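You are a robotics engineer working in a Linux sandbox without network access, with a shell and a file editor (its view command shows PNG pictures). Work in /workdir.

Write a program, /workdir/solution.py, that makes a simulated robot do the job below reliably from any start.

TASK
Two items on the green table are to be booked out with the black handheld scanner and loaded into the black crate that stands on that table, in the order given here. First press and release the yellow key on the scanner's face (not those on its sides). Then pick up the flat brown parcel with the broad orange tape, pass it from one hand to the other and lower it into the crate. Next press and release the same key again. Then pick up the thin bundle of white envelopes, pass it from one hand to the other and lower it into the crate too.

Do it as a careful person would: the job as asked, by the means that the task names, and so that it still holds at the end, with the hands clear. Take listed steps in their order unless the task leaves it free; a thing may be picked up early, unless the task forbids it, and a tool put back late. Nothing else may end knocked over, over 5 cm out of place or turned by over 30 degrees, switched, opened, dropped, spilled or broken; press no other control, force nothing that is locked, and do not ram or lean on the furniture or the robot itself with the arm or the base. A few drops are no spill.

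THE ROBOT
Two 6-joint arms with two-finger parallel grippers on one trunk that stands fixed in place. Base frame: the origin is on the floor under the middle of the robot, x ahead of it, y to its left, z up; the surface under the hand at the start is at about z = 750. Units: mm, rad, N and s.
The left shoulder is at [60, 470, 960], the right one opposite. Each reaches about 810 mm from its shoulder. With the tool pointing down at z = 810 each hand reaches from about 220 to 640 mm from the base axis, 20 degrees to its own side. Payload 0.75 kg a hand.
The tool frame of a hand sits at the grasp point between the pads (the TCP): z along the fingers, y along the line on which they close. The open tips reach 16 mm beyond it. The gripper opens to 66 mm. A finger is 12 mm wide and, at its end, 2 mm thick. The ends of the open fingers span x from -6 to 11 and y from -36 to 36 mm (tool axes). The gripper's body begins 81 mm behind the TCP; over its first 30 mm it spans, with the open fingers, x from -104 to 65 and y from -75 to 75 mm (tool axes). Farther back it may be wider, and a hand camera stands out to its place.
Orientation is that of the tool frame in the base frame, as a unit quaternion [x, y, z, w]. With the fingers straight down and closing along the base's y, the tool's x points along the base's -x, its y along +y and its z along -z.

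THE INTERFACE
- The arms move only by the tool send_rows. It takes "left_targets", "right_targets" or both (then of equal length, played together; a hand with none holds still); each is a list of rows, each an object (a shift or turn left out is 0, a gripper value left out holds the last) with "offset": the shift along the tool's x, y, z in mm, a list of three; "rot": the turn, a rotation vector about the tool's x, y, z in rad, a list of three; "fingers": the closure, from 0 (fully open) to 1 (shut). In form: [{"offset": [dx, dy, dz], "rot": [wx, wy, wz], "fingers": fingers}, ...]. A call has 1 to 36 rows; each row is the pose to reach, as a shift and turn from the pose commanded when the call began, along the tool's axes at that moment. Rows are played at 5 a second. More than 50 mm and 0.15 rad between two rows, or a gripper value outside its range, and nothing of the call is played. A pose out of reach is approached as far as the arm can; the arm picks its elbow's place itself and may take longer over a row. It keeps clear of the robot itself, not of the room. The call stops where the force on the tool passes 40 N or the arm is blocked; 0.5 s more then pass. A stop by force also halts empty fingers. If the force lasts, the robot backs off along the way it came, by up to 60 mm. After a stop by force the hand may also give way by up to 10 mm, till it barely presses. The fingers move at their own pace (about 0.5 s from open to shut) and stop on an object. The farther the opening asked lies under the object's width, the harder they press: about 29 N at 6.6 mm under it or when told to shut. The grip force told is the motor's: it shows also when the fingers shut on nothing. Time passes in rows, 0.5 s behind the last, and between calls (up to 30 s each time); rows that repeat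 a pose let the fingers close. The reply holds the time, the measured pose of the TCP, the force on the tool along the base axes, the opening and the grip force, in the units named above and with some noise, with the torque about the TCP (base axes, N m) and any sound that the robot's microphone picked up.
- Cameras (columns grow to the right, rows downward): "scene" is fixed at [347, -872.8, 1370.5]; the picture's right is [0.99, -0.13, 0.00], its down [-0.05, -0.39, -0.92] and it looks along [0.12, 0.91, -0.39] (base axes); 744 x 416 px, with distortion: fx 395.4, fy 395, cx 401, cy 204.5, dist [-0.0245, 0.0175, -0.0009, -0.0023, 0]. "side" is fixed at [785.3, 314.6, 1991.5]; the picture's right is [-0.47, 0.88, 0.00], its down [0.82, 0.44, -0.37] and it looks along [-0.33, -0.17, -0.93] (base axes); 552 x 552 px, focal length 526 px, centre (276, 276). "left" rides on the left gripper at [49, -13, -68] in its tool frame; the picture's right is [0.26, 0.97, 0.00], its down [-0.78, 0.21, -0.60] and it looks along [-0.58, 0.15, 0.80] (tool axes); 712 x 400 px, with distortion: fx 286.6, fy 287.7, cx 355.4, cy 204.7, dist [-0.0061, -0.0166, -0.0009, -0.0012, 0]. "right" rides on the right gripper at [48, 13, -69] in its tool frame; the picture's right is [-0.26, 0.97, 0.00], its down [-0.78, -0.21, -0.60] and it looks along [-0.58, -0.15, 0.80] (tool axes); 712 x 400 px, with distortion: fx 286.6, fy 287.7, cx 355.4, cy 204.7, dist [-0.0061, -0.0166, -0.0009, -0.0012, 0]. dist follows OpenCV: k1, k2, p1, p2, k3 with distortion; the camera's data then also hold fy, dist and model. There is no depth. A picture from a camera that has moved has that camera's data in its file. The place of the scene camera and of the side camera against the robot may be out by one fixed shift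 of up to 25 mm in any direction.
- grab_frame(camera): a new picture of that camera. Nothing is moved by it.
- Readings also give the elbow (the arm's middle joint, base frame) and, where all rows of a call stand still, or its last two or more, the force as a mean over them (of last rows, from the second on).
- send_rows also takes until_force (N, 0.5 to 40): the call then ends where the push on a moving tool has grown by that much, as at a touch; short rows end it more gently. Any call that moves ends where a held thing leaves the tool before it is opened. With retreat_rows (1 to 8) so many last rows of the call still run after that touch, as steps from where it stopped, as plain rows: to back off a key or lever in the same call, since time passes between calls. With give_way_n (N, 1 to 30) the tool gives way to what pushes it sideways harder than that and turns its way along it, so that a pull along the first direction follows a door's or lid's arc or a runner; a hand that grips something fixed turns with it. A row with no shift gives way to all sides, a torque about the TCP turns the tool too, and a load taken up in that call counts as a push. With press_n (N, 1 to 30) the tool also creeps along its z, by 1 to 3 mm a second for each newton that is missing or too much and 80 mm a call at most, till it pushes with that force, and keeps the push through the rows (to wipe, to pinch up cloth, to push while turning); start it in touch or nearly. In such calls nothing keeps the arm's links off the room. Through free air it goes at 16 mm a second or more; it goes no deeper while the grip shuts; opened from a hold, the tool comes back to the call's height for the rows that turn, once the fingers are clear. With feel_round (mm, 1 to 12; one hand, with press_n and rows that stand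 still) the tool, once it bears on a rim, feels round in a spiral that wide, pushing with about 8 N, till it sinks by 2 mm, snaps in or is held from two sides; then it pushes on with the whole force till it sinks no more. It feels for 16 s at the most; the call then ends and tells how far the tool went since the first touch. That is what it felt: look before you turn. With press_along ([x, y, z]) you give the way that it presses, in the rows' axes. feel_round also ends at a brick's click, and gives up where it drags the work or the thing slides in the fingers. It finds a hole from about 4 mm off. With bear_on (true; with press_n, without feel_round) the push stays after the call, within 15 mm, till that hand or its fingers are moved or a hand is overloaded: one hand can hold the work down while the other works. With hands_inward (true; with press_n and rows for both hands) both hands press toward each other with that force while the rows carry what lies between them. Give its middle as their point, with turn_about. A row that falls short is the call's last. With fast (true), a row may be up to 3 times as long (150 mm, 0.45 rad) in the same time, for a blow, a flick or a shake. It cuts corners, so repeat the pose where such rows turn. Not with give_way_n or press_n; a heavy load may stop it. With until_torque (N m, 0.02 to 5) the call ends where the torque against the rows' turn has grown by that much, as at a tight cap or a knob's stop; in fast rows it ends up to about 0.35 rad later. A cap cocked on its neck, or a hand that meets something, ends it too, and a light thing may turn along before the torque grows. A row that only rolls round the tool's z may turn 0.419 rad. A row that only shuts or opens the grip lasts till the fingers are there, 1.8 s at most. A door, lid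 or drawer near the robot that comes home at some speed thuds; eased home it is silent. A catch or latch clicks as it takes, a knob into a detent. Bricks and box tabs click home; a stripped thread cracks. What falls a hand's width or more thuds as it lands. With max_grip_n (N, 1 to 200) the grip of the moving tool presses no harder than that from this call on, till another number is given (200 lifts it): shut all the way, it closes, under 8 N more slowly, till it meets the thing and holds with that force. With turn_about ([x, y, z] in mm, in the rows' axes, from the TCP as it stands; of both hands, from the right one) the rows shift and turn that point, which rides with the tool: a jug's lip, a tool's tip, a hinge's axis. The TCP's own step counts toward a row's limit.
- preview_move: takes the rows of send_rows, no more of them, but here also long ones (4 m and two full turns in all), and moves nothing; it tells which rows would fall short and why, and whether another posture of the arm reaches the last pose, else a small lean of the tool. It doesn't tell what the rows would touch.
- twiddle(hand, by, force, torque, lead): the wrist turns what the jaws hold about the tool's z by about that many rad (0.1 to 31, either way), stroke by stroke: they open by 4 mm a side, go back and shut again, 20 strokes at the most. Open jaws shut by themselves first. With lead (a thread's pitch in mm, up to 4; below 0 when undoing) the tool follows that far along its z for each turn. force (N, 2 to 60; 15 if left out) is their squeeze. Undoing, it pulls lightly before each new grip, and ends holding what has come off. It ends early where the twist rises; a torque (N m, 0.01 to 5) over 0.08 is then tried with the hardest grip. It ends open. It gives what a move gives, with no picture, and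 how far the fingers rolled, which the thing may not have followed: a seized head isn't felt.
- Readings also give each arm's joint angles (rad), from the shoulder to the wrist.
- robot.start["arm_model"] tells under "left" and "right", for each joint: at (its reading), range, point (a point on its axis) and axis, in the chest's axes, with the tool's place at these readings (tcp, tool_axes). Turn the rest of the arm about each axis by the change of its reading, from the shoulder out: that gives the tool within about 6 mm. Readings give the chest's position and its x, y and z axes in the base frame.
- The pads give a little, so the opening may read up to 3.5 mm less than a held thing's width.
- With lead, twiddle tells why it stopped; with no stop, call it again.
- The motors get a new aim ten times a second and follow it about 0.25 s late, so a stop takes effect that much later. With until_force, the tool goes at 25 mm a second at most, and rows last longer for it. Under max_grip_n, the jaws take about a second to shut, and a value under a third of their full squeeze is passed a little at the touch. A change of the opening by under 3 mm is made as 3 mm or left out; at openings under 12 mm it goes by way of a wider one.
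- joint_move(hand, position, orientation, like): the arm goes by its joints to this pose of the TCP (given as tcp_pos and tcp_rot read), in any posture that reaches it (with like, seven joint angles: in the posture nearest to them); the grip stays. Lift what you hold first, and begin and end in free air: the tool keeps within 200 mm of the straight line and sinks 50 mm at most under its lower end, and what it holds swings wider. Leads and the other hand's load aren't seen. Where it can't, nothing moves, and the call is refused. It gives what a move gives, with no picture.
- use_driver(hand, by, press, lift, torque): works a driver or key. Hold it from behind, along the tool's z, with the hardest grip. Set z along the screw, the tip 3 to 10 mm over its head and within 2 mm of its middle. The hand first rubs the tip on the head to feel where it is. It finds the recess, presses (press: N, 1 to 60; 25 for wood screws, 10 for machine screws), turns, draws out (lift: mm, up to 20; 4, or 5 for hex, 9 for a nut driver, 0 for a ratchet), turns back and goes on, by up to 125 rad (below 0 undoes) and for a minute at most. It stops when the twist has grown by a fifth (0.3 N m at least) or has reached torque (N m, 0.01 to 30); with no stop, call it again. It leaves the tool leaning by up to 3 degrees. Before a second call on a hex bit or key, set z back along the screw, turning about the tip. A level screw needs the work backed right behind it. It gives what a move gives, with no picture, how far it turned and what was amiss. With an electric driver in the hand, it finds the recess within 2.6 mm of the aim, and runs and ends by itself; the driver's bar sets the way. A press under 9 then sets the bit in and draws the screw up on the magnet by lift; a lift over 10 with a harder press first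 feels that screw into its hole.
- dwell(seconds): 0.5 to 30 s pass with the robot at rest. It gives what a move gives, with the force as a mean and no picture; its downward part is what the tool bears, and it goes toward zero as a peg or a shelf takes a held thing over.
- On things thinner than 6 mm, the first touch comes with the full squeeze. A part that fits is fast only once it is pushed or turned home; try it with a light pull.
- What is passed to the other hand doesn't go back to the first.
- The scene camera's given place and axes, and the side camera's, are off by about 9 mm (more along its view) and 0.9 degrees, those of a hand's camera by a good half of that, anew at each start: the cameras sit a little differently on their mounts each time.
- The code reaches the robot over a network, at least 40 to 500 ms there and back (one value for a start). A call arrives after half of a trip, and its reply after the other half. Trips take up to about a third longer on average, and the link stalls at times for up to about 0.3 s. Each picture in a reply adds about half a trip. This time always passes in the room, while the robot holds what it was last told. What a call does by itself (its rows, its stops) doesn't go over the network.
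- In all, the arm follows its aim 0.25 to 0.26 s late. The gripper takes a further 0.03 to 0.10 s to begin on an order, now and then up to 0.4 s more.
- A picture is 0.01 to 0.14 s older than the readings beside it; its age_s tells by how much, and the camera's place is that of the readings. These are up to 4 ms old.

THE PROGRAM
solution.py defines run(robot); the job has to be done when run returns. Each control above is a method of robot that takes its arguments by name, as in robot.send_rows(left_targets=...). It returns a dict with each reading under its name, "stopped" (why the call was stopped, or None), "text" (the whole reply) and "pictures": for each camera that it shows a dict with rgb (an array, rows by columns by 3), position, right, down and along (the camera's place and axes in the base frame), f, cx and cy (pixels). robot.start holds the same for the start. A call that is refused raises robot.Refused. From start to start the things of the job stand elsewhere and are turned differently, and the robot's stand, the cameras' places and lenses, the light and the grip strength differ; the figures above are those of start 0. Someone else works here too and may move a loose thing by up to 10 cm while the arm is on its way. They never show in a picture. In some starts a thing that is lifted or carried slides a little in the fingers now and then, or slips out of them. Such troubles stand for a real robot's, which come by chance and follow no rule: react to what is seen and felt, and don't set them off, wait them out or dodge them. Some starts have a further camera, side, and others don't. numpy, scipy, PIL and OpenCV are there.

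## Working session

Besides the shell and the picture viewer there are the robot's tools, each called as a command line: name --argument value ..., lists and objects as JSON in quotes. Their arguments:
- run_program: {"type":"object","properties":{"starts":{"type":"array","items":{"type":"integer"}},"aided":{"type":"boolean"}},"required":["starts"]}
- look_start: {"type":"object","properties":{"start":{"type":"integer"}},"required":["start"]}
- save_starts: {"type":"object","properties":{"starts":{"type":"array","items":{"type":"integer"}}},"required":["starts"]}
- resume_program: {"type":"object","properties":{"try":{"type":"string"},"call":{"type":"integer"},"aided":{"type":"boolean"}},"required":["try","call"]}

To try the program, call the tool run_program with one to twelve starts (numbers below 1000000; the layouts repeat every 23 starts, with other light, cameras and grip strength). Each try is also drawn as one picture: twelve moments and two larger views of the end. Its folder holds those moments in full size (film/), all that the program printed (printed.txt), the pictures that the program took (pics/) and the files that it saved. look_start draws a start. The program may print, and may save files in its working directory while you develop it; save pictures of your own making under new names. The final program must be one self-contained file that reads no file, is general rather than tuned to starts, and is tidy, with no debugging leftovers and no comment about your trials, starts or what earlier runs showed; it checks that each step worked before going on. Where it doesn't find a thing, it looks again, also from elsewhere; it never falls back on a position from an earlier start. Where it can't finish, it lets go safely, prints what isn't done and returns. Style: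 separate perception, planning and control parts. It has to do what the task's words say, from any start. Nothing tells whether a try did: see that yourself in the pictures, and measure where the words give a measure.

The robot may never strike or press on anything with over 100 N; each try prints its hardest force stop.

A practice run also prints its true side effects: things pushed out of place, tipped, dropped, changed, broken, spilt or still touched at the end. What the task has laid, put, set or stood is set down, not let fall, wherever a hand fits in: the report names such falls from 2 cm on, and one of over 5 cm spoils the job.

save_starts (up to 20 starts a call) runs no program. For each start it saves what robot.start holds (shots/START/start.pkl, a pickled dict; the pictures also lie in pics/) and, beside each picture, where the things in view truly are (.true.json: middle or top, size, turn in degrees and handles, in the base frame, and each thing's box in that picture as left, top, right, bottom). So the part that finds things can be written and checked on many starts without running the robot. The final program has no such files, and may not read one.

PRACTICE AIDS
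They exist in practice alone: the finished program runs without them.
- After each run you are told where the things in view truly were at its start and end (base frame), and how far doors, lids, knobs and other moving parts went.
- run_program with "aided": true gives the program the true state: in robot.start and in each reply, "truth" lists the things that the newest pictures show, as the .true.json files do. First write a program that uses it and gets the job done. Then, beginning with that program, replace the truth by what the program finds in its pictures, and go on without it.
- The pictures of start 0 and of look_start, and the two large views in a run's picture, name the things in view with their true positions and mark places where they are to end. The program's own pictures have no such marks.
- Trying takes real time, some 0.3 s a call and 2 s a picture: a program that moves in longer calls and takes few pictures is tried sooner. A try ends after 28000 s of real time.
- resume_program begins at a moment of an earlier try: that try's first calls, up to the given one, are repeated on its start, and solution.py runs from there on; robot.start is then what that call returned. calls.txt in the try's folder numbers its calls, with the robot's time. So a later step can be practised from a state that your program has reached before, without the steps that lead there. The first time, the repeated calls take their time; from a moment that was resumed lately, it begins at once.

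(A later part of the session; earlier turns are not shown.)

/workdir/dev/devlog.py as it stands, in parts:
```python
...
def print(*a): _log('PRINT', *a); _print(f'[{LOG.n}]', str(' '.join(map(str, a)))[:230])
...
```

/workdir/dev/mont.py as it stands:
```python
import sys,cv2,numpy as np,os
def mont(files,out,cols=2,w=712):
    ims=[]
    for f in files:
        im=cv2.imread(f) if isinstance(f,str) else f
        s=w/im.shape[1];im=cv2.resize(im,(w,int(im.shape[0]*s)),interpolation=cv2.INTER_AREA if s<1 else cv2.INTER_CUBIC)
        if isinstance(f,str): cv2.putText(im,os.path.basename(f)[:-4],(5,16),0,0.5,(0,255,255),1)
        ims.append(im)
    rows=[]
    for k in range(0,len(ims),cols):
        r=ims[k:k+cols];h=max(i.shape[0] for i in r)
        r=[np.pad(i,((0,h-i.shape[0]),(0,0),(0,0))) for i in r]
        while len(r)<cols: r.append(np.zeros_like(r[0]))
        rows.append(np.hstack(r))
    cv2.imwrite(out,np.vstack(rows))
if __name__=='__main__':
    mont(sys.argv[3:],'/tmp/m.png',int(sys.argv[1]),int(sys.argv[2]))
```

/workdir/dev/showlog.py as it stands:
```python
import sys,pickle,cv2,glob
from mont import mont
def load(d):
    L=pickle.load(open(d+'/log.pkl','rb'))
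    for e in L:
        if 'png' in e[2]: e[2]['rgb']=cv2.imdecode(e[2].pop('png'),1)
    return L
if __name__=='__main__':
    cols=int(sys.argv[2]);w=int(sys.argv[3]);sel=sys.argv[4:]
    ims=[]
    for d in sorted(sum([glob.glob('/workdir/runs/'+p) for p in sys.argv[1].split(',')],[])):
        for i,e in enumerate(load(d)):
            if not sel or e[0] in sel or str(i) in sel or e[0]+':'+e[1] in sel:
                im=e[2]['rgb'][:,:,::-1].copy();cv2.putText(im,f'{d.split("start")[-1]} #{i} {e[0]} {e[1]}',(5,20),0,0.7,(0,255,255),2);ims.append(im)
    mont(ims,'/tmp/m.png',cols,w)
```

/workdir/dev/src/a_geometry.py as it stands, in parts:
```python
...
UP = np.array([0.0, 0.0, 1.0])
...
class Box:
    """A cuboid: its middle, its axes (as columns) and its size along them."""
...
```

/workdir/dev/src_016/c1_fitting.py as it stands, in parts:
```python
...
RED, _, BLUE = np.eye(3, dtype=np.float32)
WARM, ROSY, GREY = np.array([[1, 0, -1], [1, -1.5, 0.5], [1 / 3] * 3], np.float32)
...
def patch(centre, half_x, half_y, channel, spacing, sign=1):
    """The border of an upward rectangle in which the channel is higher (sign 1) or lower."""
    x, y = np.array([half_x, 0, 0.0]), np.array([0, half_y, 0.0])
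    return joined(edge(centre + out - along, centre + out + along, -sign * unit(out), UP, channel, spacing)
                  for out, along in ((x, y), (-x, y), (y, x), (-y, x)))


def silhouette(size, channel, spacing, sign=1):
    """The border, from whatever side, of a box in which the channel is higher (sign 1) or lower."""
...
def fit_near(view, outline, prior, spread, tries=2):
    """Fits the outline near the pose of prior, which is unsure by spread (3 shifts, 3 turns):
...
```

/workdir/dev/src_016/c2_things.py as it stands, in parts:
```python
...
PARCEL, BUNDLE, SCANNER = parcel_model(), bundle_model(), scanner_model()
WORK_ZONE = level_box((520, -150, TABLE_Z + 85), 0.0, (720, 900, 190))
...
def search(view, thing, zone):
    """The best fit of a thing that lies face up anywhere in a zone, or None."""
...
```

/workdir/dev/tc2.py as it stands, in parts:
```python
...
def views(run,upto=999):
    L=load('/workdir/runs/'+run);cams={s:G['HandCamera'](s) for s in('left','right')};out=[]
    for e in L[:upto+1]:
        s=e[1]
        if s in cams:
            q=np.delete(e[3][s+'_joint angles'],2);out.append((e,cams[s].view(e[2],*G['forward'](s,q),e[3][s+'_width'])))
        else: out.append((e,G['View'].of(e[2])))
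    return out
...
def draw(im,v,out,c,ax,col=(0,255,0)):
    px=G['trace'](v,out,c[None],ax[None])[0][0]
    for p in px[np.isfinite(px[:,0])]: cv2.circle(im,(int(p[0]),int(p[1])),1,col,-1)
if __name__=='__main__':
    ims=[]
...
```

View /tmp/m.png

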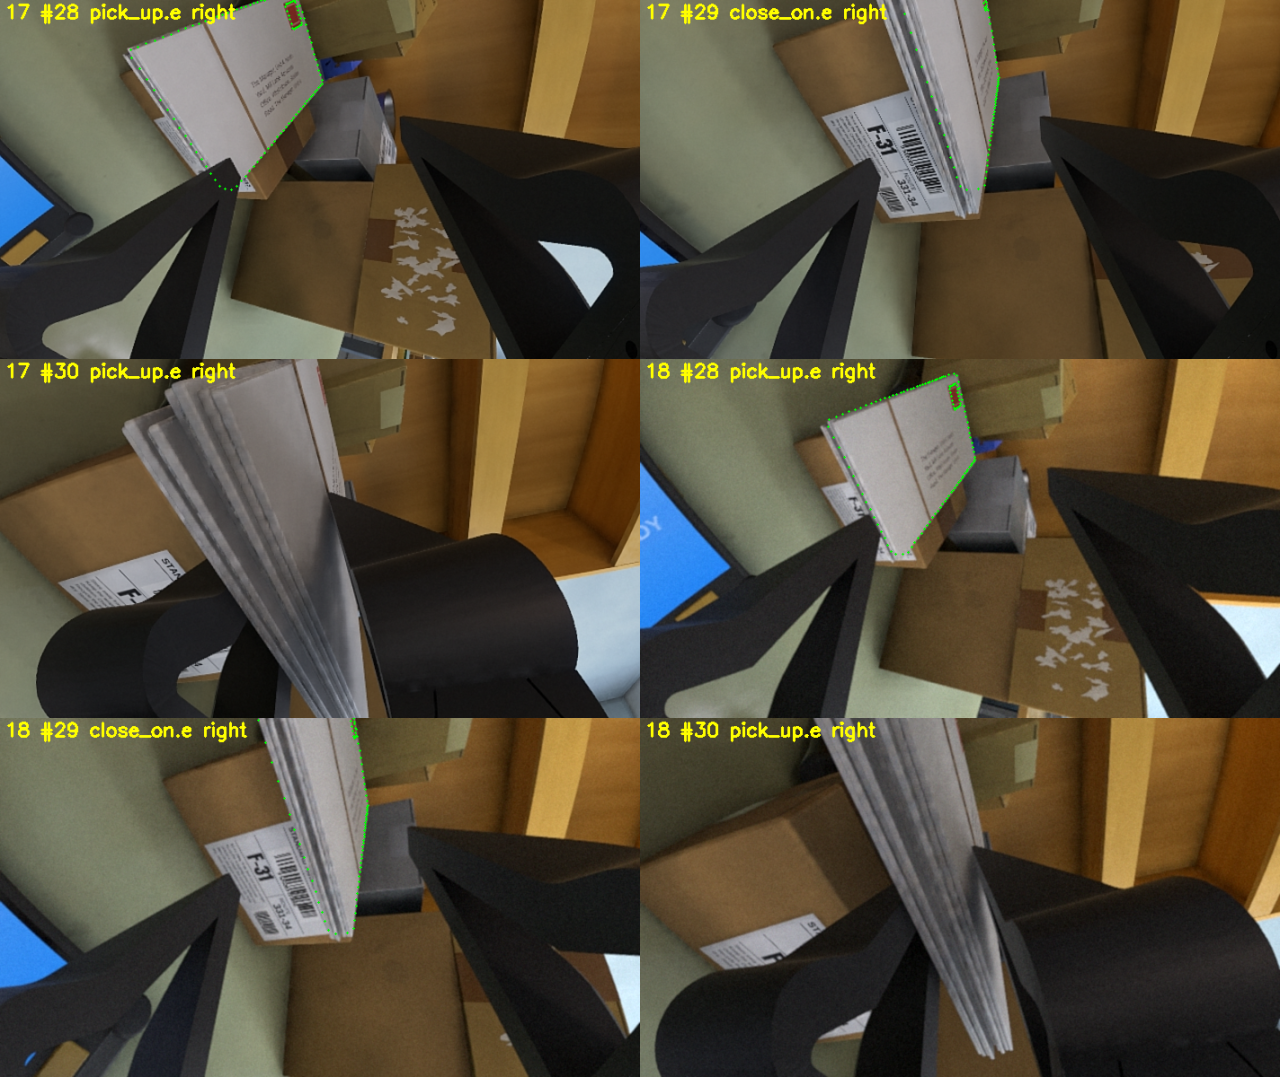

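```bash
cd /workdir/dev; cat > tb.py <<'E'
from tc2 import *
import pickle,os
globals().update({k:v for k,v in G.items() if not k.startswith('__')})
np.set_printoptions(precision=1,suppress=True)
def cases(tags,runs='02[45]_*'):
    f='/tmp/cases_%s.pkl'%hash_(tags,runs)
    if os.path.exists(f): return pickle.load(open(f,'rb'))
    out=[]
    for d in sorted(glob.glob('/workdir/runs/'+runs)):
        r=d.split('/')[-1]
        for i,(e,v) in enumerate(views(r)):
            if e[0]+'/'+e[1][0] in tags and e[6]: v.light=v.light.astype(np.float16);out.append((r,i,e[0],v,e[6][0]))
    pickle.dump(out,open(f,'wb'));return out
def hash_(t,r): return ''.join(c for c in ''.join(t)+r if c.isalnum())
if __name__=='__main__':
    size=np.array([221.0,111.0,14.0]);stamp=np.array([87.5,32.5,7.0]);st=patch(stamp,13,12.5,WARM,4)
    M={'A':silhouette(size,BLUE,7)+st,'B':patch(7*UP,110,55,BLUE,7)+st,'C':silhouette(size,BLUE,7)+patch(7*UP,110,55,BLUE,7)+st}
    ims=[]
    for r,i,tag,v,(key,c,ax,sup,seen,(pc,pax,spread)) in cases(('pick_up.e/r','close_on.e/r')):
        v.light=v.light.astype(np.float32);line=f'{r[9:]} {tag[:4]}';im=v.rgb[:,:,::-1].copy()
        for k,o in M.items():
            f=fit_near(v,o,Box(pc,pax,size),spread,tries=3);line+=f' | {k} {f.support:.2f} {f.centre-c}'
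            if k=='B': draw(im,v,o,f.centre,f.axes)
        print(line)
        if r[9:] in('17','14','18'): ims.append(im[:300,80:480])
    mont(ims,'/tmp/m.png',2,560)
E
python tb.py
```

```text
10 pick | A 0.86 [-0.  0.  0.] | B 0.91 [-6.   0.4  1.2] | C 0.82 [-5.2  0.   0.6]
10 clos | A 0.81 [ 0.5 -0.5 -0. ] | B 0.87 [-8.  -5.5 -1. ] | C 0.73 [-6.1 -5.6 -1.2]
11 pick | A 0.96 [-0.  0.  0.] | B 0.96 [-13.2   1.8   3.8] | C 0.87 [-11.3   0.9   2.3]
11 clos | A 0.89 [ 0.1  0.  -0. ] | B 0.87 [-14.1  -7.8  -3.2] | C 0.71 [-8.7 -5.1 -2.3]
12 pick | A 0.95 [-0. -0.  0.] | B 0.96 [-14.9   2.2   4.3] | C 0.82 [-12.3   0.8   2.4]
12 clos | A 0.78 [ 0.  0. -0.] | B 0.81 [-7.1  2.  -0.6] | C 0.75 [-3.6  3.1  0.5]
13 pick | A 0.90 [ 0.2 -0.  -0.1] | B 0.94 [-9.6  4.   4.2] | C 0.81 [-4.8  0.8  0.7]
13 clos | A 0.79 [ 0. -0. -0.] | B 0.75 [-6.6 -0.6 -1.7] | C 0.71 [-14.5  -0.3  -0.4]
14 pick | A 0.92 [ 0. -0. -0.] | B 0.96 [-10.8   1.    2.8] | C 0.80 [-11.    1.1   2.9]
14 clos | A 0.69 [-0. -0.  0.] | B 0.70 [-11.6  -9.1  -5. ] | C 0.58 [-10.8 -10.1  -5.1]
16 pick | A 0.95 [-0. -0.  0.] | B 0.96 [-23.5   9.3   7.9] | C 0.83 [-16.9   3.1   3.6]
16 clos | A 0.77 [-0.  0.  0.] | B 0.90 [-7.6 -3.7 -0.7] | C 0.78 [-1.8 -0.9 -0.9]
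17 pick | A 0.93 [-0.1  0.1  0.1] | B 0.97 [-10.4   0.7   2.5] | C 0.85 [-10.1   0.6   2.2]
17 clos | A 0.89 [0. 0. 0.] | B 0.72 [-15.2 -12.2  -3.6] | C 0.75 [-13.3  -9.7  -1.9]
18 pick | A 0.96 [-0.  0.  0.] | B 0.97 [-14.6   1.8   3.9] | C 0.83 [-12.9   0.6   2.6]
18 clos | A 0.78 [ 0.  0. -0.] | B 0.81 [-7.5 -4.5 -1.1] | C 0.68 [-4.2 -5.3 -1.6]
19 pick | A 0.94 [ 0.  0. -0.] | B 0.95 [-17.5   3.9   5.5] | C 0.83 [-13.5   1.3   2.7]
19 clos | A 0.70 [ 0.  0. -0.] | B 0.70 [-0.5 -0.  -2.8] | C 0.69 [ 0.8 -5.5 -0.6]
20 pick | A 0.92 [-0.  0.  0.] | B 0.94 [-9.3  0.9  2.7] | C 0.90 [-4.3  0.6  0.9]
20 clos | A 0.71 [ 0.  0. -0.] | B 0.69 [-4.8 -5.7 -1.5] | C 0.62 [-6.  -4.1 -1.3]
21 pick | A 0.91 [0. 0. 0.] | B 0.94 [-8.7  3.2  3.6] | C 0.83 [-5.6  0.9  1.2]
21 clos | A 0.81 [ 0. -0. -0.] | B 0.88 [-7.9 -4.5 -1.2] | C 0.76 [ 1.8 -2.4 -0.4]
22 pick | A 0.91 [-0. -0. -0.] | B 0.95 [-12.6   1.3   3.5] | C 0.80 [-12.1   1.2   3.1]
22 clos | A 0.94 [-0. -0. -0.] | B 0.79 [-14.6  -9.   -3.3] | C 0.67 [-12.3  -7.3  -1.3]
```

View /tmp/m.png

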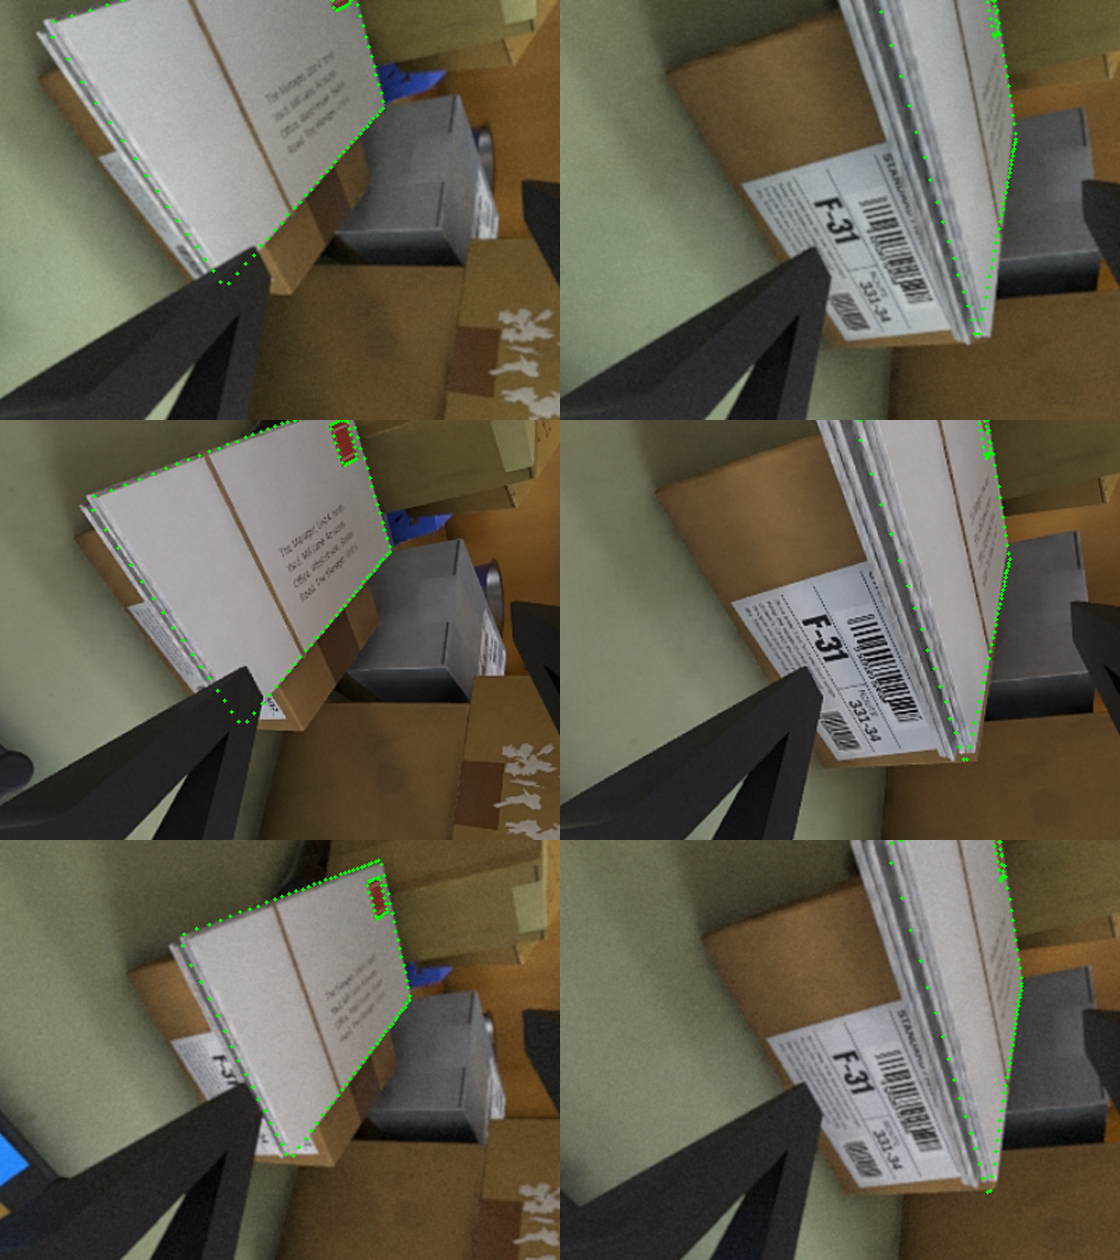

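```bash
cd /workdir/dev; cat > tb2.py <<'E'
from tb import *
import collections
size=np.array([221.0,111.0,14.0]);stamp=np.array([87.5,32.5,7.0]);st=patch(stamp,13,12.5,WARM,4)
o=patch(7*UP,110,55,BLUE,7)+st;TB=replace(BUNDLE,outline=o)
R=collections.defaultdict(list);ims=[];last=None
for r,i,tag,v,(key,c,ax,sup,seen,pr) in cases(('find.e/r','hand_over.e/l','close_on.e/l','seen_in_crate.e/l')):
    v.light=v.light.astype(np.float32)
    f=fit_near(v,o,Box(pr[0],pr[1],size),pr[2],tries=3) if pr else search(v,TB,WORK_ZONE if tag[0]=='f' else Box(np.array([c[0],c[1],781]),np.eye(3),np.array([500,400,90.])))
    k=tag+('2' if last==(r,tag) else '');last=(r,tag)
    R[k].append([sup*100,f.support*100,*(f.centre-c)])
    if r[9:] in('17','10','19') and tag[0] in 'hc': im=v.rgb[:,:,::-1].copy();draw(im,v,o,f.centre,f.axes);ims.append(im)
for k,a in R.items(): a=np.array(a);print(k,'min',a.min(0),'med',np.median(a,0),'max',a.max(0))
mont(ims,'/tmp/m.png',3,440)
E
python tb2.py
```

```text
find.e min [ 63.7  68.2 -23.7  -4.6   3.9] med [ 88.6  86.7 -16.9  -0.5  10.7] max [91.6 92.  -1.3  0.3 16.5]
hand_over.e min [59.3 62.1 -7.6  4.1  1.7] med [64.7 73.2 -1.2 12.9  3.2] max [76.2 90.4 -0.6 24.9 15.9]
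hand_over.e2 min [58.2 73.5 -2.3  2.6  0.6] med [63.8 78.1 -1.2 16.7  1.4] max [67.7 81.9 -0.2 22.9  4.8]
close_on.e min [ 34.2  54.6   0.   -1.3 -10.3] med [55.9 62.1  0.7  3.6 -2.6] max [68.2 72.4  4.6  6.8 -1. ]
seen_in_crate.e min [73.5 70.9 -5.8 -1.4 -0.6] med [99.1 92.6 -3.   1.   3.1] max [99.8 97.2  0.1  2.6  7.4]
find.e2 min [ 86.2  87.  -13.3  -2.2  -3.7] med [90.  90.9 -5.5 -0.4 -0.3] max [93.8 94.7  2.3  1.4  3.2]
```

View /tmp/m.png

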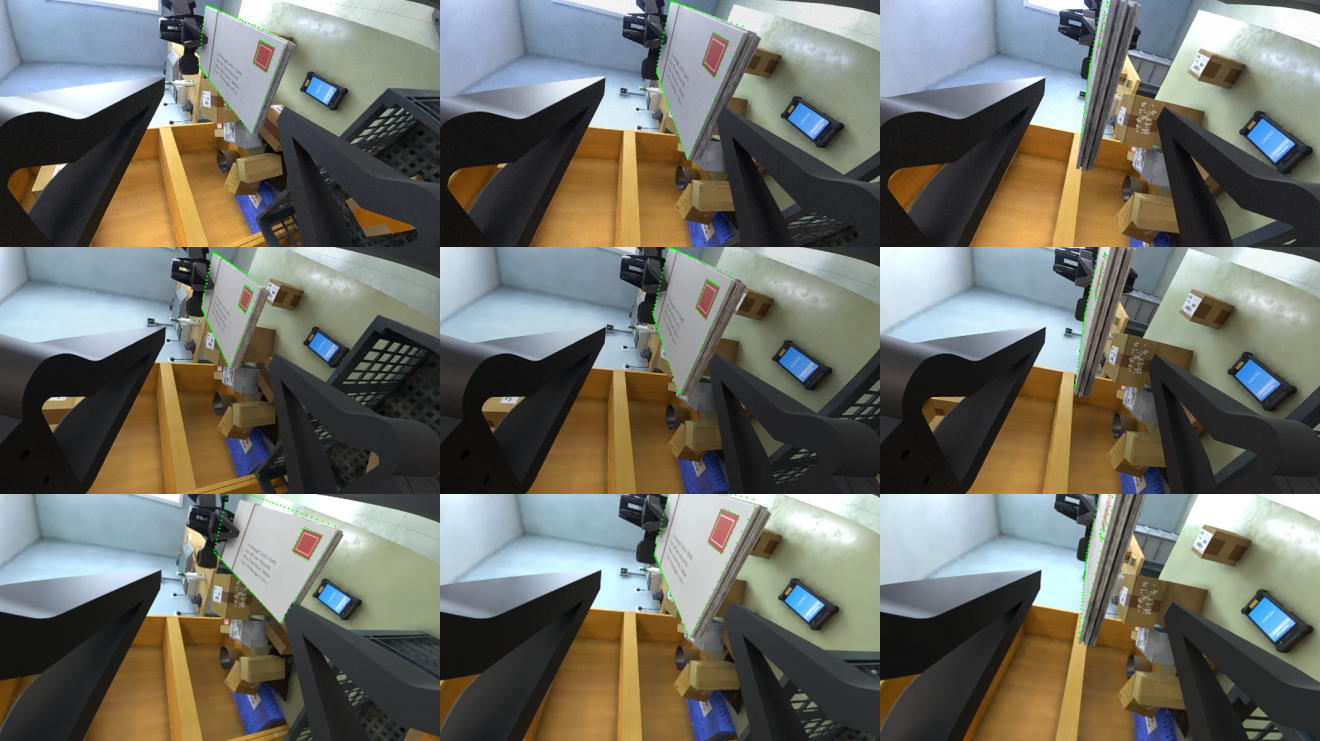

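```bash
cd /workdir/dev; ls; wc -l src/*; cat build.sh; cat src/a_geometry.py src/b_kinematics.py
```

```text
audit.py
build.sh
crates.pkl
devlog.py
err1.py
err2.py
feas.py
feas2.py
feas3.py
feas4.py
fing.py
fing2.py
fing3.py
fitstat.py
kin.py
mock.py
mock2.py
mont.py
ov.py
p1.py
p2.py
p3.py
p4.py
p5.py
pdev.py
pr.sh
proto_base.py
scal.py
showlog.py
src
src_016
study.py
t_key.py
tb.py
tb2.py
tc.py
tc2.py
tplan.py
ts.py
vis.py
vopt.py
  114 src/a_geometry.py
  105 src/b_kinematics.py
  203 src/c1_fitting.py
  128 src/c2_things.py
   35 src/c3_crate.py
  326 src/d_planning.py
  198 src/e_control.py
  218 src/f_task.py
 1327 total
#!/bin/bash
# build.sh [extra parts] -> /workdir/solution.py
cd /workdir/dev; cat src/[a-f]*.py "$@" > /workdir/solution.py
"""Books a parcel and a bundle of envelopes out with a scanner and loads them into a crate.

The right hand presses the key and picks each item up by its overhanging end. The left hand
takes it by the other end, sets its foot on the crate's floor and guides it over.
Lengths are in mm and angles in rad, in the robot's base frame unless noted.
"""
from contextlib import contextmanager
from dataclasses import dataclass, replace
from itertools import product

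import cv2
import numpy as np
from scipy.spatial.transform import Rotation

# ======================================================================================
# Geometry
# ======================================================================================

UP = np.array([0.0, 0.0, 1.0])
TABLE_Z = 750.0


class Trouble(Exception):
    """A step did not work and cannot be put right."""


class Missed(Trouble):
    """One try at a step did not work."""


def unit(v):
    v = np.asarray(v, float)
    return v / np.linalg.norm(v, axis=-1, keepdims=True)


def turn(axis, angle):
    """Rotation matrices about the x (0), y (1) or z (2) axis, for one angle or an array."""
    angle = np.asarray(angle, float)
    i, j = (axis + 1) % 3, (axis + 2) % 3
    m = np.zeros(angle.shape + (3, 3))
    m[..., axis, axis] = 1.0
    m[..., i, i] = m[..., j, j] = np.cos(angle)
    m[..., j, i] = np.sin(angle)
    m[..., i, j] = -m[..., j, i]
    return m


def from_rotvec(v):
    return Rotation.from_rotvec(v).as_matrix()


def to_rotvec(m):
    return Rotation.from_matrix(m).as_rotvec()


def heading(azimuth):
    return np.stack([np.cos(azimuth), np.sin(azimuth), np.zeros_like(azimuth, float)], -1)


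def azimuth_of(v):
    return float(np.arctan2(v[1], v[0]))


def tool_axes(z, y):
    """The orientation with the fingers along z that closes as nearly as it can along y."""
    z = unit(z)
    x = unit(np.cross(y, z))
    return np.stack([x, np.cross(z, x), z], -1)


def flat_hand(azimuth, dip, upper=1.0):
    """Jaws one above the other, pointing along azimuth and dip below the horizontal.

    upper is the sign of the tool's y on the side of the upper finger."""
    dip = np.asarray(dip, float)[..., None]
    return tool_axes(heading(azimuth) * np.cos(dip) - UP * np.sin(dip), upper * UP)


def hanging_hand(azimuth=0.0):
    """Fingers straight down, the hand's camera looking out along azimuth."""
    return turn(2, azimuth) @ np.diag([-1.0, 1.0, -1.0])


@dataclass
class Box:
    """A cuboid: its middle, its axes (as columns) and its size along them."""
    centre: np.ndarray
    axes: np.ndarray
    size: np.ndarray

    def world(self, points):
        return self.centre + np.asarray(points, float) @ self.axes.T

    def local(self, points):
        return (np.asarray(points, float) - self.centre) @ self.axes

    def distance(self, points):
        """Signed distance of points from the surface, negative inside."""
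        out = np.abs(self.local(points)) - self.size / 2
        return np.linalg.norm(np.maximum(out, 0), axis=-1) + np.minimum(out.max(-1), 0)

    @property
    def yaw(self):
        return azimuth_of(self.axes[:, 0])

    @property
    def top(self):
        return self.centre[2] + np.abs(self.axes[2]) @ self.size / 2


def level_box(centre, yaw, size):
    return Box(np.array(centre, float), turn(2, yaw), np.array(size, float))


# ======================================================================================
# The arms: kinematics and shape
# ======================================================================================

SHOULDER = {"left": np.array([60.0, 470.0, 960.0]), "right": np.array([60.0, -470.0, 960.0])}
MIRROR = {"left": -1.0, "right": 1.0}
UPPER_ARM = np.array([59.55, 0.0, 300.0])
FOREARM = 300.0
HAND = 199.7
JOINT_MIN = np.array([-3.054, -1.815, 0.035, -3.054, -1.832, -3.054])
JOINT_MAX = np.array([3.054, 1.221, 3.106, 3.054, 2.199, 3.054])
OPENING = 66.0
TIP = 16.0

# Balls (x, y, z, radius in tool axes) that cover wrist, motor, rail, cameras and open fingers.
HAND_BALLS = np.array([
    [0, 0, -200, 33], [0, 0, -165, 33], [0, 0, -130, 33],
    [0, -42, -92, 30], [0, 0, -92, 30], [0, 42, -92, 30],
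    [-80, 0, -122, 30], [-45, 0, -120, 22], [50, 0, -74, 20],
    [0, -48, -55, 20], [0, 48, -55, 20], [0, -41, -22, 13], [0, 41, -22, 13],
    [2, -35, 10, 7], [2, 35, 10, 7]], float)
FOREARM_RADIUS = 26.0


def links(side, q):
    """Elbow, wrist, TCP and the frames of the six links, for joint angles of shape (..., 6)."""
    q = np.asarray(q, float)
    m = MIRROR[side]
    frames = [turn(2, m * q[..., 0])]
    for k, (axis, sign) in enumerate(((1, 1), (1, 1), (2, m), (1, 1), (2, m)), start=1):
        frames.append(frames[-1] @ turn(axis, sign * q[..., k]))
    elbow = SHOULDER[side] + frames[1] @ UPPER_ARM
    wrist = elbow + FOREARM * frames[2][..., 2]
    return elbow, wrist, wrist + HAND * frames[5][..., 2], frames


def forward(side, q):
    _, _, tcp, frames = links(side, q)
    return tcp, frames[5]


def inverse(side, tcp, axes, bend=1.0):
    """Joint angles with the elbow up and the wrist bent to the given sign; NaN out of reach."""
    m = MIRROR[side]
    w = tcp - HAND * axes[..., 2] - SHOULDER[side]
    upper = np.linalg.norm(UPPER_ARM)
    lean = np.arctan2(UPPER_ARM[0], UPPER_ARM[2])
    cos_fold = ((w * w).sum(-1) - upper ** 2 - FOREARM ** 2) / (2 * upper * FOREARM)
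    fold = np.arccos(np.where(np.abs(cos_fold) < 1, cos_fold, np.nan))
    waist = np.arctan2(w[..., 1], w[..., 0])
    rise = np.arctan2(np.hypot(w[..., 0], w[..., 1]), w[..., 2])
    shoulder = rise - lean - np.arctan2(FOREARM * np.sin(fold), upper + FOREARM * np.cos(fold))
    rest = np.swapaxes(turn(2, waist) @ turn(1, shoulder + fold + lean), -1, -2) @ axes
    q = np.stack([m * waist, shoulder, fold + lean,
                  m * np.arctan2(bend * rest[..., 1, 2], bend * rest[..., 0, 2]),
                  bend * np.arccos(np.clip(rest[..., 2, 2], -1, 1)),
                  m * np.arctan2(bend * rest[..., 2, 1], -bend * rest[..., 2, 0])], -1)
    return np.where((joint_room(q) > 0)[..., None], q, np.nan)


def joint_room(q):
    """How far the joint nearest to an end of its range is from it."""
    return np.minimum(q - JOINT_MIN, JOINT_MAX - q).min(-1)


def nearest_posture(side, tcp, axes, like):
    """The joint angles for a pose that are nearest to like, or None."""
    options = [q for q in (inverse(side, tcp, axes, bend) for bend in (1.0, -1.0))
               if not np.isnan(q[0])]
    return min(options, key=lambda q: np.abs(q - like).sum(), default=None)


def arm_balls(side, q, load=None):
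    """Centres (..., n, 3) and radii (n) of balls that cover forearm, hand and load."""
    elbow, wrist, tcp, frames = links(side, q)
    tool = HAND_BALLS if load is None else np.vstack([HAND_BALLS, load])
    share = np.linspace(0.0, 0.92, 13)[:, None]
    forearm = elbow[..., None, :] * (1 - share) + wrist[..., None, :] * share
    hand = tcp[..., None, :] + tool[:, :3] @ np.swapaxes(frames[5], -1, -2)
    return (np.concatenate([forearm, hand], -2),
            np.concatenate([np.full(len(share), FOREARM_RADIUS), tool[:, 3]]))


def arm_boxes(side, q):
    """Boxes that cover forearm and hand."""
    elbow, wrist, tcp, frames = links(side, q)
    return [Box((elbow + wrist) / 2, frames[2], np.array([70, 70, FOREARM + 60])),
            Box(tcp + frames[5] @ [-20, 0, -92], frames[5], np.array([180.0, 150, 216]))]


def gravity_torque(side, q):
    """The torque (N m) that the arm's own weight puts on each joint."""
    elbow, wrist, tcp, frames = links(side, q)
    m = MIRROR[side]
    along = frames[2][:, 2]
    masses = [(0.79, SHOULDER[side] + frames[1] @ [20, 0, 226], 1), (0.32, elbow + 106 * along, 2),
              (0.41, elbow + 251 * along, 3), (0.115, wrist + 47 * frames[5][:, 2], 4),
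              (0.6, tcp + frames[5] @ [-15, 0, -95], 5)]
    joints = [(m * UP, SHOULDER[side]), (frames[0][:, 1], SHOULDER[side]), (frames[0][:, 1], elbow),
              (m * along, elbow), (frames[3][:, 1], wrist), (m * frames[5][:, 2], wrist)]
    return np.array([sum(axis @ np.cross(place - origin, -9.81e-3 * mass * UP)
                         for mass, place, link in masses if link >= joint)
                     for joint, (axis, origin) in enumerate(joints)])
```

```bash
cd /workdir/dev; cat src/c1_fitting.py src/c2_things.py
```

```text
# ======================================================================================
# Perception: pictures, and fitting edge models to them
# ======================================================================================

# A channel is a weighting of red, green and blue.
RED, _, BLUE = np.eye(3, dtype=np.float32)
WARM, ROSY, GREY = np.array([[1, 0, -1], [1, -1.5, 0.5], [1 / 3] * 3], np.float32)
FULL_STEP = 0.35


@dataclass
class View:
    """A picture and its camera. light is the smoothed picture, NaN where fingers hide the room."""
    rgb: np.ndarray
    light: np.ndarray
    position: np.ndarray
    axes: np.ndarray
    matrix: np.ndarray
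    distortion: np.ndarray

    @classmethod
    def of(cls, picture):
        matrix = [[picture["f"], 0, picture["cx"]], [0, picture.get("fy", picture["f"]), picture["cy"]], [0, 0, 1]]
        light = cv2.GaussianBlur(picture["rgb"].astype(np.float32), (0, 0), 0.9) + 10
        return cls(picture["rgb"], light, np.array(picture["position"], float),
                   np.column_stack([picture["right"], picture["down"], picture["along"]]),
                   np.array(matrix, float), np.array(picture.get("dist", np.zeros(5)), float))

    def project(self, points):
        """Pixels of points; NaN for those behind the camera or far to its side."""
        local = (points - self.position) @ self.axes
        depth = local[..., 2]
        depth = np.where(1.7 * depth > np.hypot(local[..., 0], local[..., 1]), depth, np.nan)
        x, y = local[..., 0] / depth, local[..., 1] / depth
        k1, k2, p1, p2, k3 = self.distortion
        r = x * x + y * y
        gain = 1 + r * (k1 + r * (k2 + r * k3))
        flat = np.stack([x * gain + 2 * p1 * x * y + p2 * (r + 2 * x * x),
                         y * gain + 2 * p2 * x * y + p1 * (r + 2 * y * y)], -1)
        return flat * self.matrix.diagonal()[:2] + self.matrix[:2, 2]

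    def ray(self, pixel):
        flat = cv2.undistortPoints(np.array([[pixel]], float), self.matrix, self.distortion)
        return self.axes @ np.append(flat, 1.0)

    def point_at(self, ray, height):
        return self.position + ray * (height - self.position[2]) / ray[2]

    def sample(self, pixels):
        """Colours at pixels (n, m, 2); NaN where the room is not seen."""
        pixels = np.nan_to_num(pixels, nan=-9.0).astype(np.float32)
        return cv2.remap(self.light, pixels, None, cv2.INTER_LINEAR, borderValue=(np.nan,) * 3)


@dataclass
class Outline:
    """Points on a thing's edges, in its own axes, across which a channel steps up by rising.

    Each stands for the stretch along. It shows while its front face is turned to the camera and
    its back face is not."""
    points: np.ndarray
    along: np.ndarray
    rising: np.ndarray
    front: np.ndarray
    back: np.ndarray
    channel: np.ndarray

    def __add__(self, other):
        return Outline(*(np.concatenate([a, b]) for a, b in zip(vars(self).values(), vars(other).values())))

    def part(self, keep):
        return Outline(*(values[keep] for values in vars(self).values()))


def edge(a, b, rising, front, channel, spacing, back=(0, 0, 0)):
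    a, b = np.array(a, float), np.array(b, float)
    count = max(2, round(np.linalg.norm(b - a) / spacing))
    points = a + (np.arange(count)[:, None] + 0.5) / count * (b - a)
    vectors = (np.tile(np.array(v, float), (count, 1)) for v in ((b - a) / count, rising, front, back, channel))
    return Outline(points, *vectors)


def joined(outlines):
    first, *others = outlines
    return sum(others, first)


def patch(centre, half_x, half_y, channel, spacing, sign=1):
    """The border of an upward rectangle in which the channel is higher (sign 1) or lower."""
    x, y = np.array([half_x, 0, 0.0]), np.array([0, half_y, 0.0])
    return joined(edge(centre + out - along, centre + out + along, -sign * unit(out), UP, channel, spacing)
                  for out, along in ((x, y), (-x, y), (y, x), (-y, x)))


def silhouette(size, channel, spacing, sign=1):
    """The border, from whatever side, of a box in which the channel is higher (sign 1) or lower."""
    faces = np.vstack([np.eye(3), -np.eye(3)])
    half = np.asarray(size, float) / 2
    return joined(edge((front + back - np.cross(front, back)) * half, (front + back + np.cross(front, back)) * half,
                       -sign * back, front, channel, spacing, back)
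                  for front in faces for back in faces if front @ back == 0)


def moved_poses(centre, axes, changes):
    """Poses (n) that are shifted and turned by changes (n, 6) along and about the base axes."""
    return centre + changes[:, :3], from_rotvec(changes[:, 3:]) @ axes


def trace(view, outline, centres, axes):
    """For n poses: the outline's pixels (NaN where it is turned away), the directions in the
    picture in which the channel rises, and the length in pixels that each point stands for."""
    turned = np.swapaxes(axes, -1, -2)
    points = centres[:, None] + outline.points @ turned
    sight = (view.position - points) @ axes
    shows = ((sight * outline.front).sum(-1) > 0) & ((sight * outline.back).sum(-1) <= 0)
    pixels = np.where(shows[..., None], view.project(points), np.nan)
    along = view.project(points + outline.along @ turned) - pixels
    length = np.linalg.norm(along, axis=-1)
    side = np.sign((sight * np.cross(outline.along, outline.rising)).sum(-1))
    return pixels, along[..., ::-1] * [1, -1] * (side / length)[..., None], np.minimum(length, 12)


def match(view, outline, centres, axes, reach):
    """For n poses: how well the picture steps across the outline, within reach pixels of it."""
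    pixels, normal, length = trace(view, outline, centres, axes)
    high, low = view.sample(pixels + reach * normal), view.sample(pixels - reach * normal)
    step = (2 * (high - low) / (high + low) * outline.channel).sum(-1)
    seen = np.nansum(length * np.isfinite(step), -1)
    return np.nansum(length * np.clip(step / FULL_STEP, -0.5, 1), -1) / (seen + 40)


def nearest_steps(view, outline, centre, axes, reach):
    """The outline's pixels and normals at one pose, how far along each normal a step lies, how
    full that is, and how much of the outline is in sight there."""
    (pixels,), (normal,), (length,) = trace(view, outline, centre[None], axes[None])
    offsets = np.arange(-reach - 4, reach + 5.0)
    profile = view.sample(pixels + offsets[:, None, None] * normal)
    slope = 2 * (profile[4:-2] - profile[2:-4]) / (profile[6:] + profile[:-6])
    slope = np.nan_to_num((slope * outline.channel).sum(-1))
    before, here, after = slope[:-2], slope[1:-1], slope[2:]
    peaks = np.where((here >= before) & (here > after), here, 0)
    offsets = offsets[4:-4, None]
    best = (np.minimum(peaks, FULL_STEP) * (1 - 0.5 * np.abs(offsets) / reach)).argmax(0), np.arange(len(pixels))
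    bend = np.minimum(before[best] - 2 * here[best] + after[best], -1e-6)
    distance = offsets[best[0], 0] + np.clip((before[best] - after[best]) / (2 * bend), -0.5, 0.5)
    fullness = np.clip(peaks[best] / (0.4 * FULL_STEP) - 0.25, 0, 1)
    in_sight = np.isfinite(profile[reach + 1:reach + 8]).all((0, 2))
    return pixels, normal, distance, fullness, np.where(in_sight, length, 0)


@dataclass
class Fit:
    """A fitted pose. seen is the share of the outline that is in sight, and support the share
    of that which lies on steps."""
    centre: np.ndarray
    axes: np.ndarray
    support: float
    seen: float

    def merit(self):
        return self.support ** 3 * self.seen

    def levelled(self, pivot):
        """The middle of a thing that stands level, with the hand's own tilt about pivot taken out."""
        return pivot + from_rotvec(np.cross(self.axes[:, 2], UP)) @ (self.centre - pivot)


def snap(view, outline, centre, axes, prior, spread):
    """Draws a pose onto the nearest steps by robust Gauss-Newton, held to prior by spread."""
    nudges = np.diag([0.3, 0.3, 0.3, 0.003, 0.003, 0.003])
    for reach in (8, 8, 6, 5, 4, 3, 3, 3):
        pixels, normal, distance, fullness, length = nearest_steps(view, outline, centre, axes, reach)
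        nudged = trace(view, outline, *moved_poses(centre, axes, nudges))[0]
        slopes = np.nan_to_num(((nudged - pixels) * normal).sum(-1).T / nudges.diagonal())
        off_prior = np.concatenate([centre - prior.centre, to_rotvec(axes @ prior.axes.T)])
        change = np.zeros(6)
        for _ in range(4):
            weight = 0.03 * fullness * length / (1 + ((distance - slopes @ change) / (0.35 * reach)) ** 2)
            change = np.linalg.solve(slopes.T @ (weight[:, None] * slopes) + np.diag(spread ** -2.0),
                                     slopes.T @ (weight * distance) - off_prior / spread ** 2)
        (centre,), (axes,) = moved_poses(centre, axes, change[None])
    pixels, _, distance, fullness, length = nearest_steps(view, outline, centre, axes, 3)
    return Fit(centre, axes, (fullness * (np.abs(distance) < 2)) @ length / (length.sum() + 1),
               np.count_nonzero(length) / (np.isfinite(pixels[:, 0]).sum() + 1))


def fit_near(view, outline, prior, spread, tries=2):
    """Fits the outline near the pose of prior, which is unsure by spread (3 shifts, 3 turns):
    a cross-entropy search, ever sharper, and then snapping."""
    spread = np.asarray(spread, float)
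    sparse = outline.part(slice(None, None, 2))
    random = np.random.default_rng(0)
    fits = []
    for _ in range(tries):
        mean, covariance = np.zeros(6), np.eye(6)
        for count, reach in ((600, 12), (250, 10), (250, 8), (200, 6), (200, 4)):
            draws = random.multivariate_normal(mean, covariance, count)
            score = match(view, sparse, *moved_poses(prior.centre, prior.axes, draws * spread), reach)
            elite = draws[np.argsort(0.004 * (draws ** 2).sum(1) - score)[:20]]
            mean, covariance = elite[:8].mean(0), 0.2 * covariance + np.cov(elite.T)
        (centre,), (axes,) = moved_poses(prior.centre, prior.axes, elite[:1] * spread)
        fits.append(snap(view, outline, centre, axes, prior, spread))
    return max(fits, key=Fit.merit)


# ======================================================================================
# Perception: the hand's cameras and the things of the job
# ======================================================================================

def finger_rim(side, width, sign):
    """Four points, in tool axes, round the tip of one finger as its hand's camera sees it."""
    lower = -4.2 if sign == MIRROR[side] else -8.3
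    rim = np.array([[16.0, 10, -14], [8.7, 0, TIP], [-1.5, 0, TIP], [lower, 0, -14]])
    return (rim + [0, width / 2, 0]) * [1, sign, 1]


class HandCamera:
    """A hand's camera. Where the open fingertips show tells how it sits on its mount."""

    def __init__(self, side):
        self.side = side
        self.shift = np.zeros(3)
        self.backdrops = []
        self.fingers = joined(edge(a, b, UP, (1, 0, -1), GREY, 2.0)
                              for rim in (finger_rim(side, OPENING, sign) for sign in (1, -1))
                              for a, b in zip(rim, rim[1:]))

    def calibrate(self, view, tcp, axes):
        """Fits the fingers in the mean of the pictures so far, where the room is blurred out."""
        self.backdrops.append(view.light.copy())
        mean = replace(view, light=np.mean(self.backdrops, 0),
                       position=(view.position - tcp) @ axes, axes=axes.T @ view.axes)
        fit = fit_near(mean, self.fingers, Box(np.zeros(3), np.eye(3), None), [4.5] * 3 + [0.001] * 3, tries=3)
        if fit.support > 0.55:
            self.shift = -fit.centre

    def view(self, picture, tcp, axes, width):
        view = View.of(picture)
        if width > OPENING - 2 and len(self.backdrops) < 8:
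            self.calibrate(view, tcp, axes)
        view.position = view.position + axes @ self.shift
        hidden = np.zeros(view.rgb.shape[:2], np.uint8)
        for sign in (1, -1):
            rim = view.project(tcp + finger_rim(self.side, width, sign) @ axes.T)
            rim[[0, 3]] = rim[[1, 2]] + 1500 * unit(rim[[0, 3]] - rim[[1, 2]])
            cv2.fillPoly(hidden, [np.round(rim).astype(np.int32)], 1)
        view.light[cv2.dilate(hidden, np.ones((9, 9), np.uint8)) > 0] = np.nan
        return view


@dataclass
class Thing:
    """A thing's looks: x runs along its length and z out of its upper face.

    Its mark is the spot where a channel stands out, with that spot's radius and how far along x
    and y its middle may seem to lie from there. depth is how far in from an end it is held."""
    name: str
    size: np.ndarray
    outline: Outline
    mark: np.ndarray
    mark_channel: np.ndarray
    mark_radius: float
    mark_play: tuple
    depth: float = 0.0


def parcel_model():
    size, tape = np.array([204.0, 108.0, 31.0]), 26.0
    x, _, z = size / 2
    edges = [silhouette(size, WARM, 7)]
    for end in (1, -1):
        for y in (tape, -tape):
            inward = (0, -np.sign(y), 0)
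            edges.append(edge((end * tape, y, z), (end * x, y, z), inward, UP, WARM, 5))
            edges.append(edge((end * x, y, z), (end * x, y, -z), inward, (end, 0, 0), WARM, 4))
    return Thing("the parcel", size, joined(edges), z * UP, WARM, 45.0, (40, 10), depth=28.0)


def bundle_model():
    size = np.array([221.0, 111.0, 14.0])
    stamp = np.array([87.5, 32.5, 7.0])
    outline = silhouette(size, BLUE, 7) + patch(stamp, 13, 12.5, WARM, 4)
    return Thing("the envelopes", size, outline, stamp, ROSY, 13.0, (2, 2), depth=22.0)


def scanner_model():
    """Its origin is the middle of the yellow key's top."""
    screen = np.array([60.7, 0.0, -0.4])
    outline = patch(screen, 50.9, 29.5, BLUE, 5) + patch(np.zeros(3), 5.6, 12.1, RED, 3)
    return Thing("the scanner", np.array([160.0, 80.0, 21.0]), outline, screen, -WARM, 35.0, (15, 5))


PARCEL, BUNDLE, SCANNER = parcel_model(), bundle_model(), scanner_model()
WORK_ZONE = level_box((520, -150, TABLE_Z + 85), 0.0, (720, 900, 190))


def mark_rays(view, thing, zone, count=5):
    """The rays to those spots in a zone that look most like the thing's mark."""
    colour = view.light @ thing.mark_channel / view.light.mean(-1)
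    known = np.isfinite(colour).astype(np.float32)
    colour = np.nan_to_num(colour)

    def blurred(sigma):
        return cv2.GaussianBlur(colour, (0, 0), sigma) / (cv2.GaussianBlur(known, (0, 0), sigma) + 1e-3)

    sigma = 0.5 * thing.mark_radius * view.matrix[0, 0] / (view.position[2] - TABLE_Z)
    contrast = (blurred(sigma) - blurred(3 * sigma)) * known
    window = np.ones((2 * int(sigma) + 1,) * 2, np.uint8)
    rows, columns = np.nonzero((contrast == cv2.dilate(contrast, window)) & (contrast > 0.02))
    rays = (view.ray((columns[k], rows[k])) for k in np.argsort(-contrast[rows, columns]))
    return [ray for ray in rays if ray[2] < 0 and zone.distance(view.point_at(ray, zone.centre[2])) < 0][:count]


def search(view, thing, zone):
    """The best fit of a thing that lies face up anywhere in a zone, or None."""
    random = np.random.default_rng(0)
    sparse = thing.outline.part(slice(None, None, 2))
    guesses = []
    for ray in mark_rays(view, thing, zone):
        count = 3000
        heights = zone.centre[2] + zone.size[2] * random.uniform(-0.5, 0.5, (count, 1))
        axes = turn(2, random.uniform(0, 2 * np.pi, count))
        marks = thing.mark + random.standard_normal((count, 3)) * [*thing.mark_play, 0]
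        centres = view.point_at(ray, heights) - (axes @ marks[..., None])[..., 0]
        score = match(view, sparse, centres, axes, 6)
        guesses += [(score[k], Box(centres[k], axes[k], thing.size)) for k in np.argsort(-score)[:2]]
    fits = [fit_near(view, thing.outline, guess, [10, 10, 15, 0.04, 0.04, 0.08], tries=1)
            for _, guess in sorted(guesses, key=lambda guess: -guess[0])[:5]]
    return max(fits, key=Fit.merit, default=None)
```

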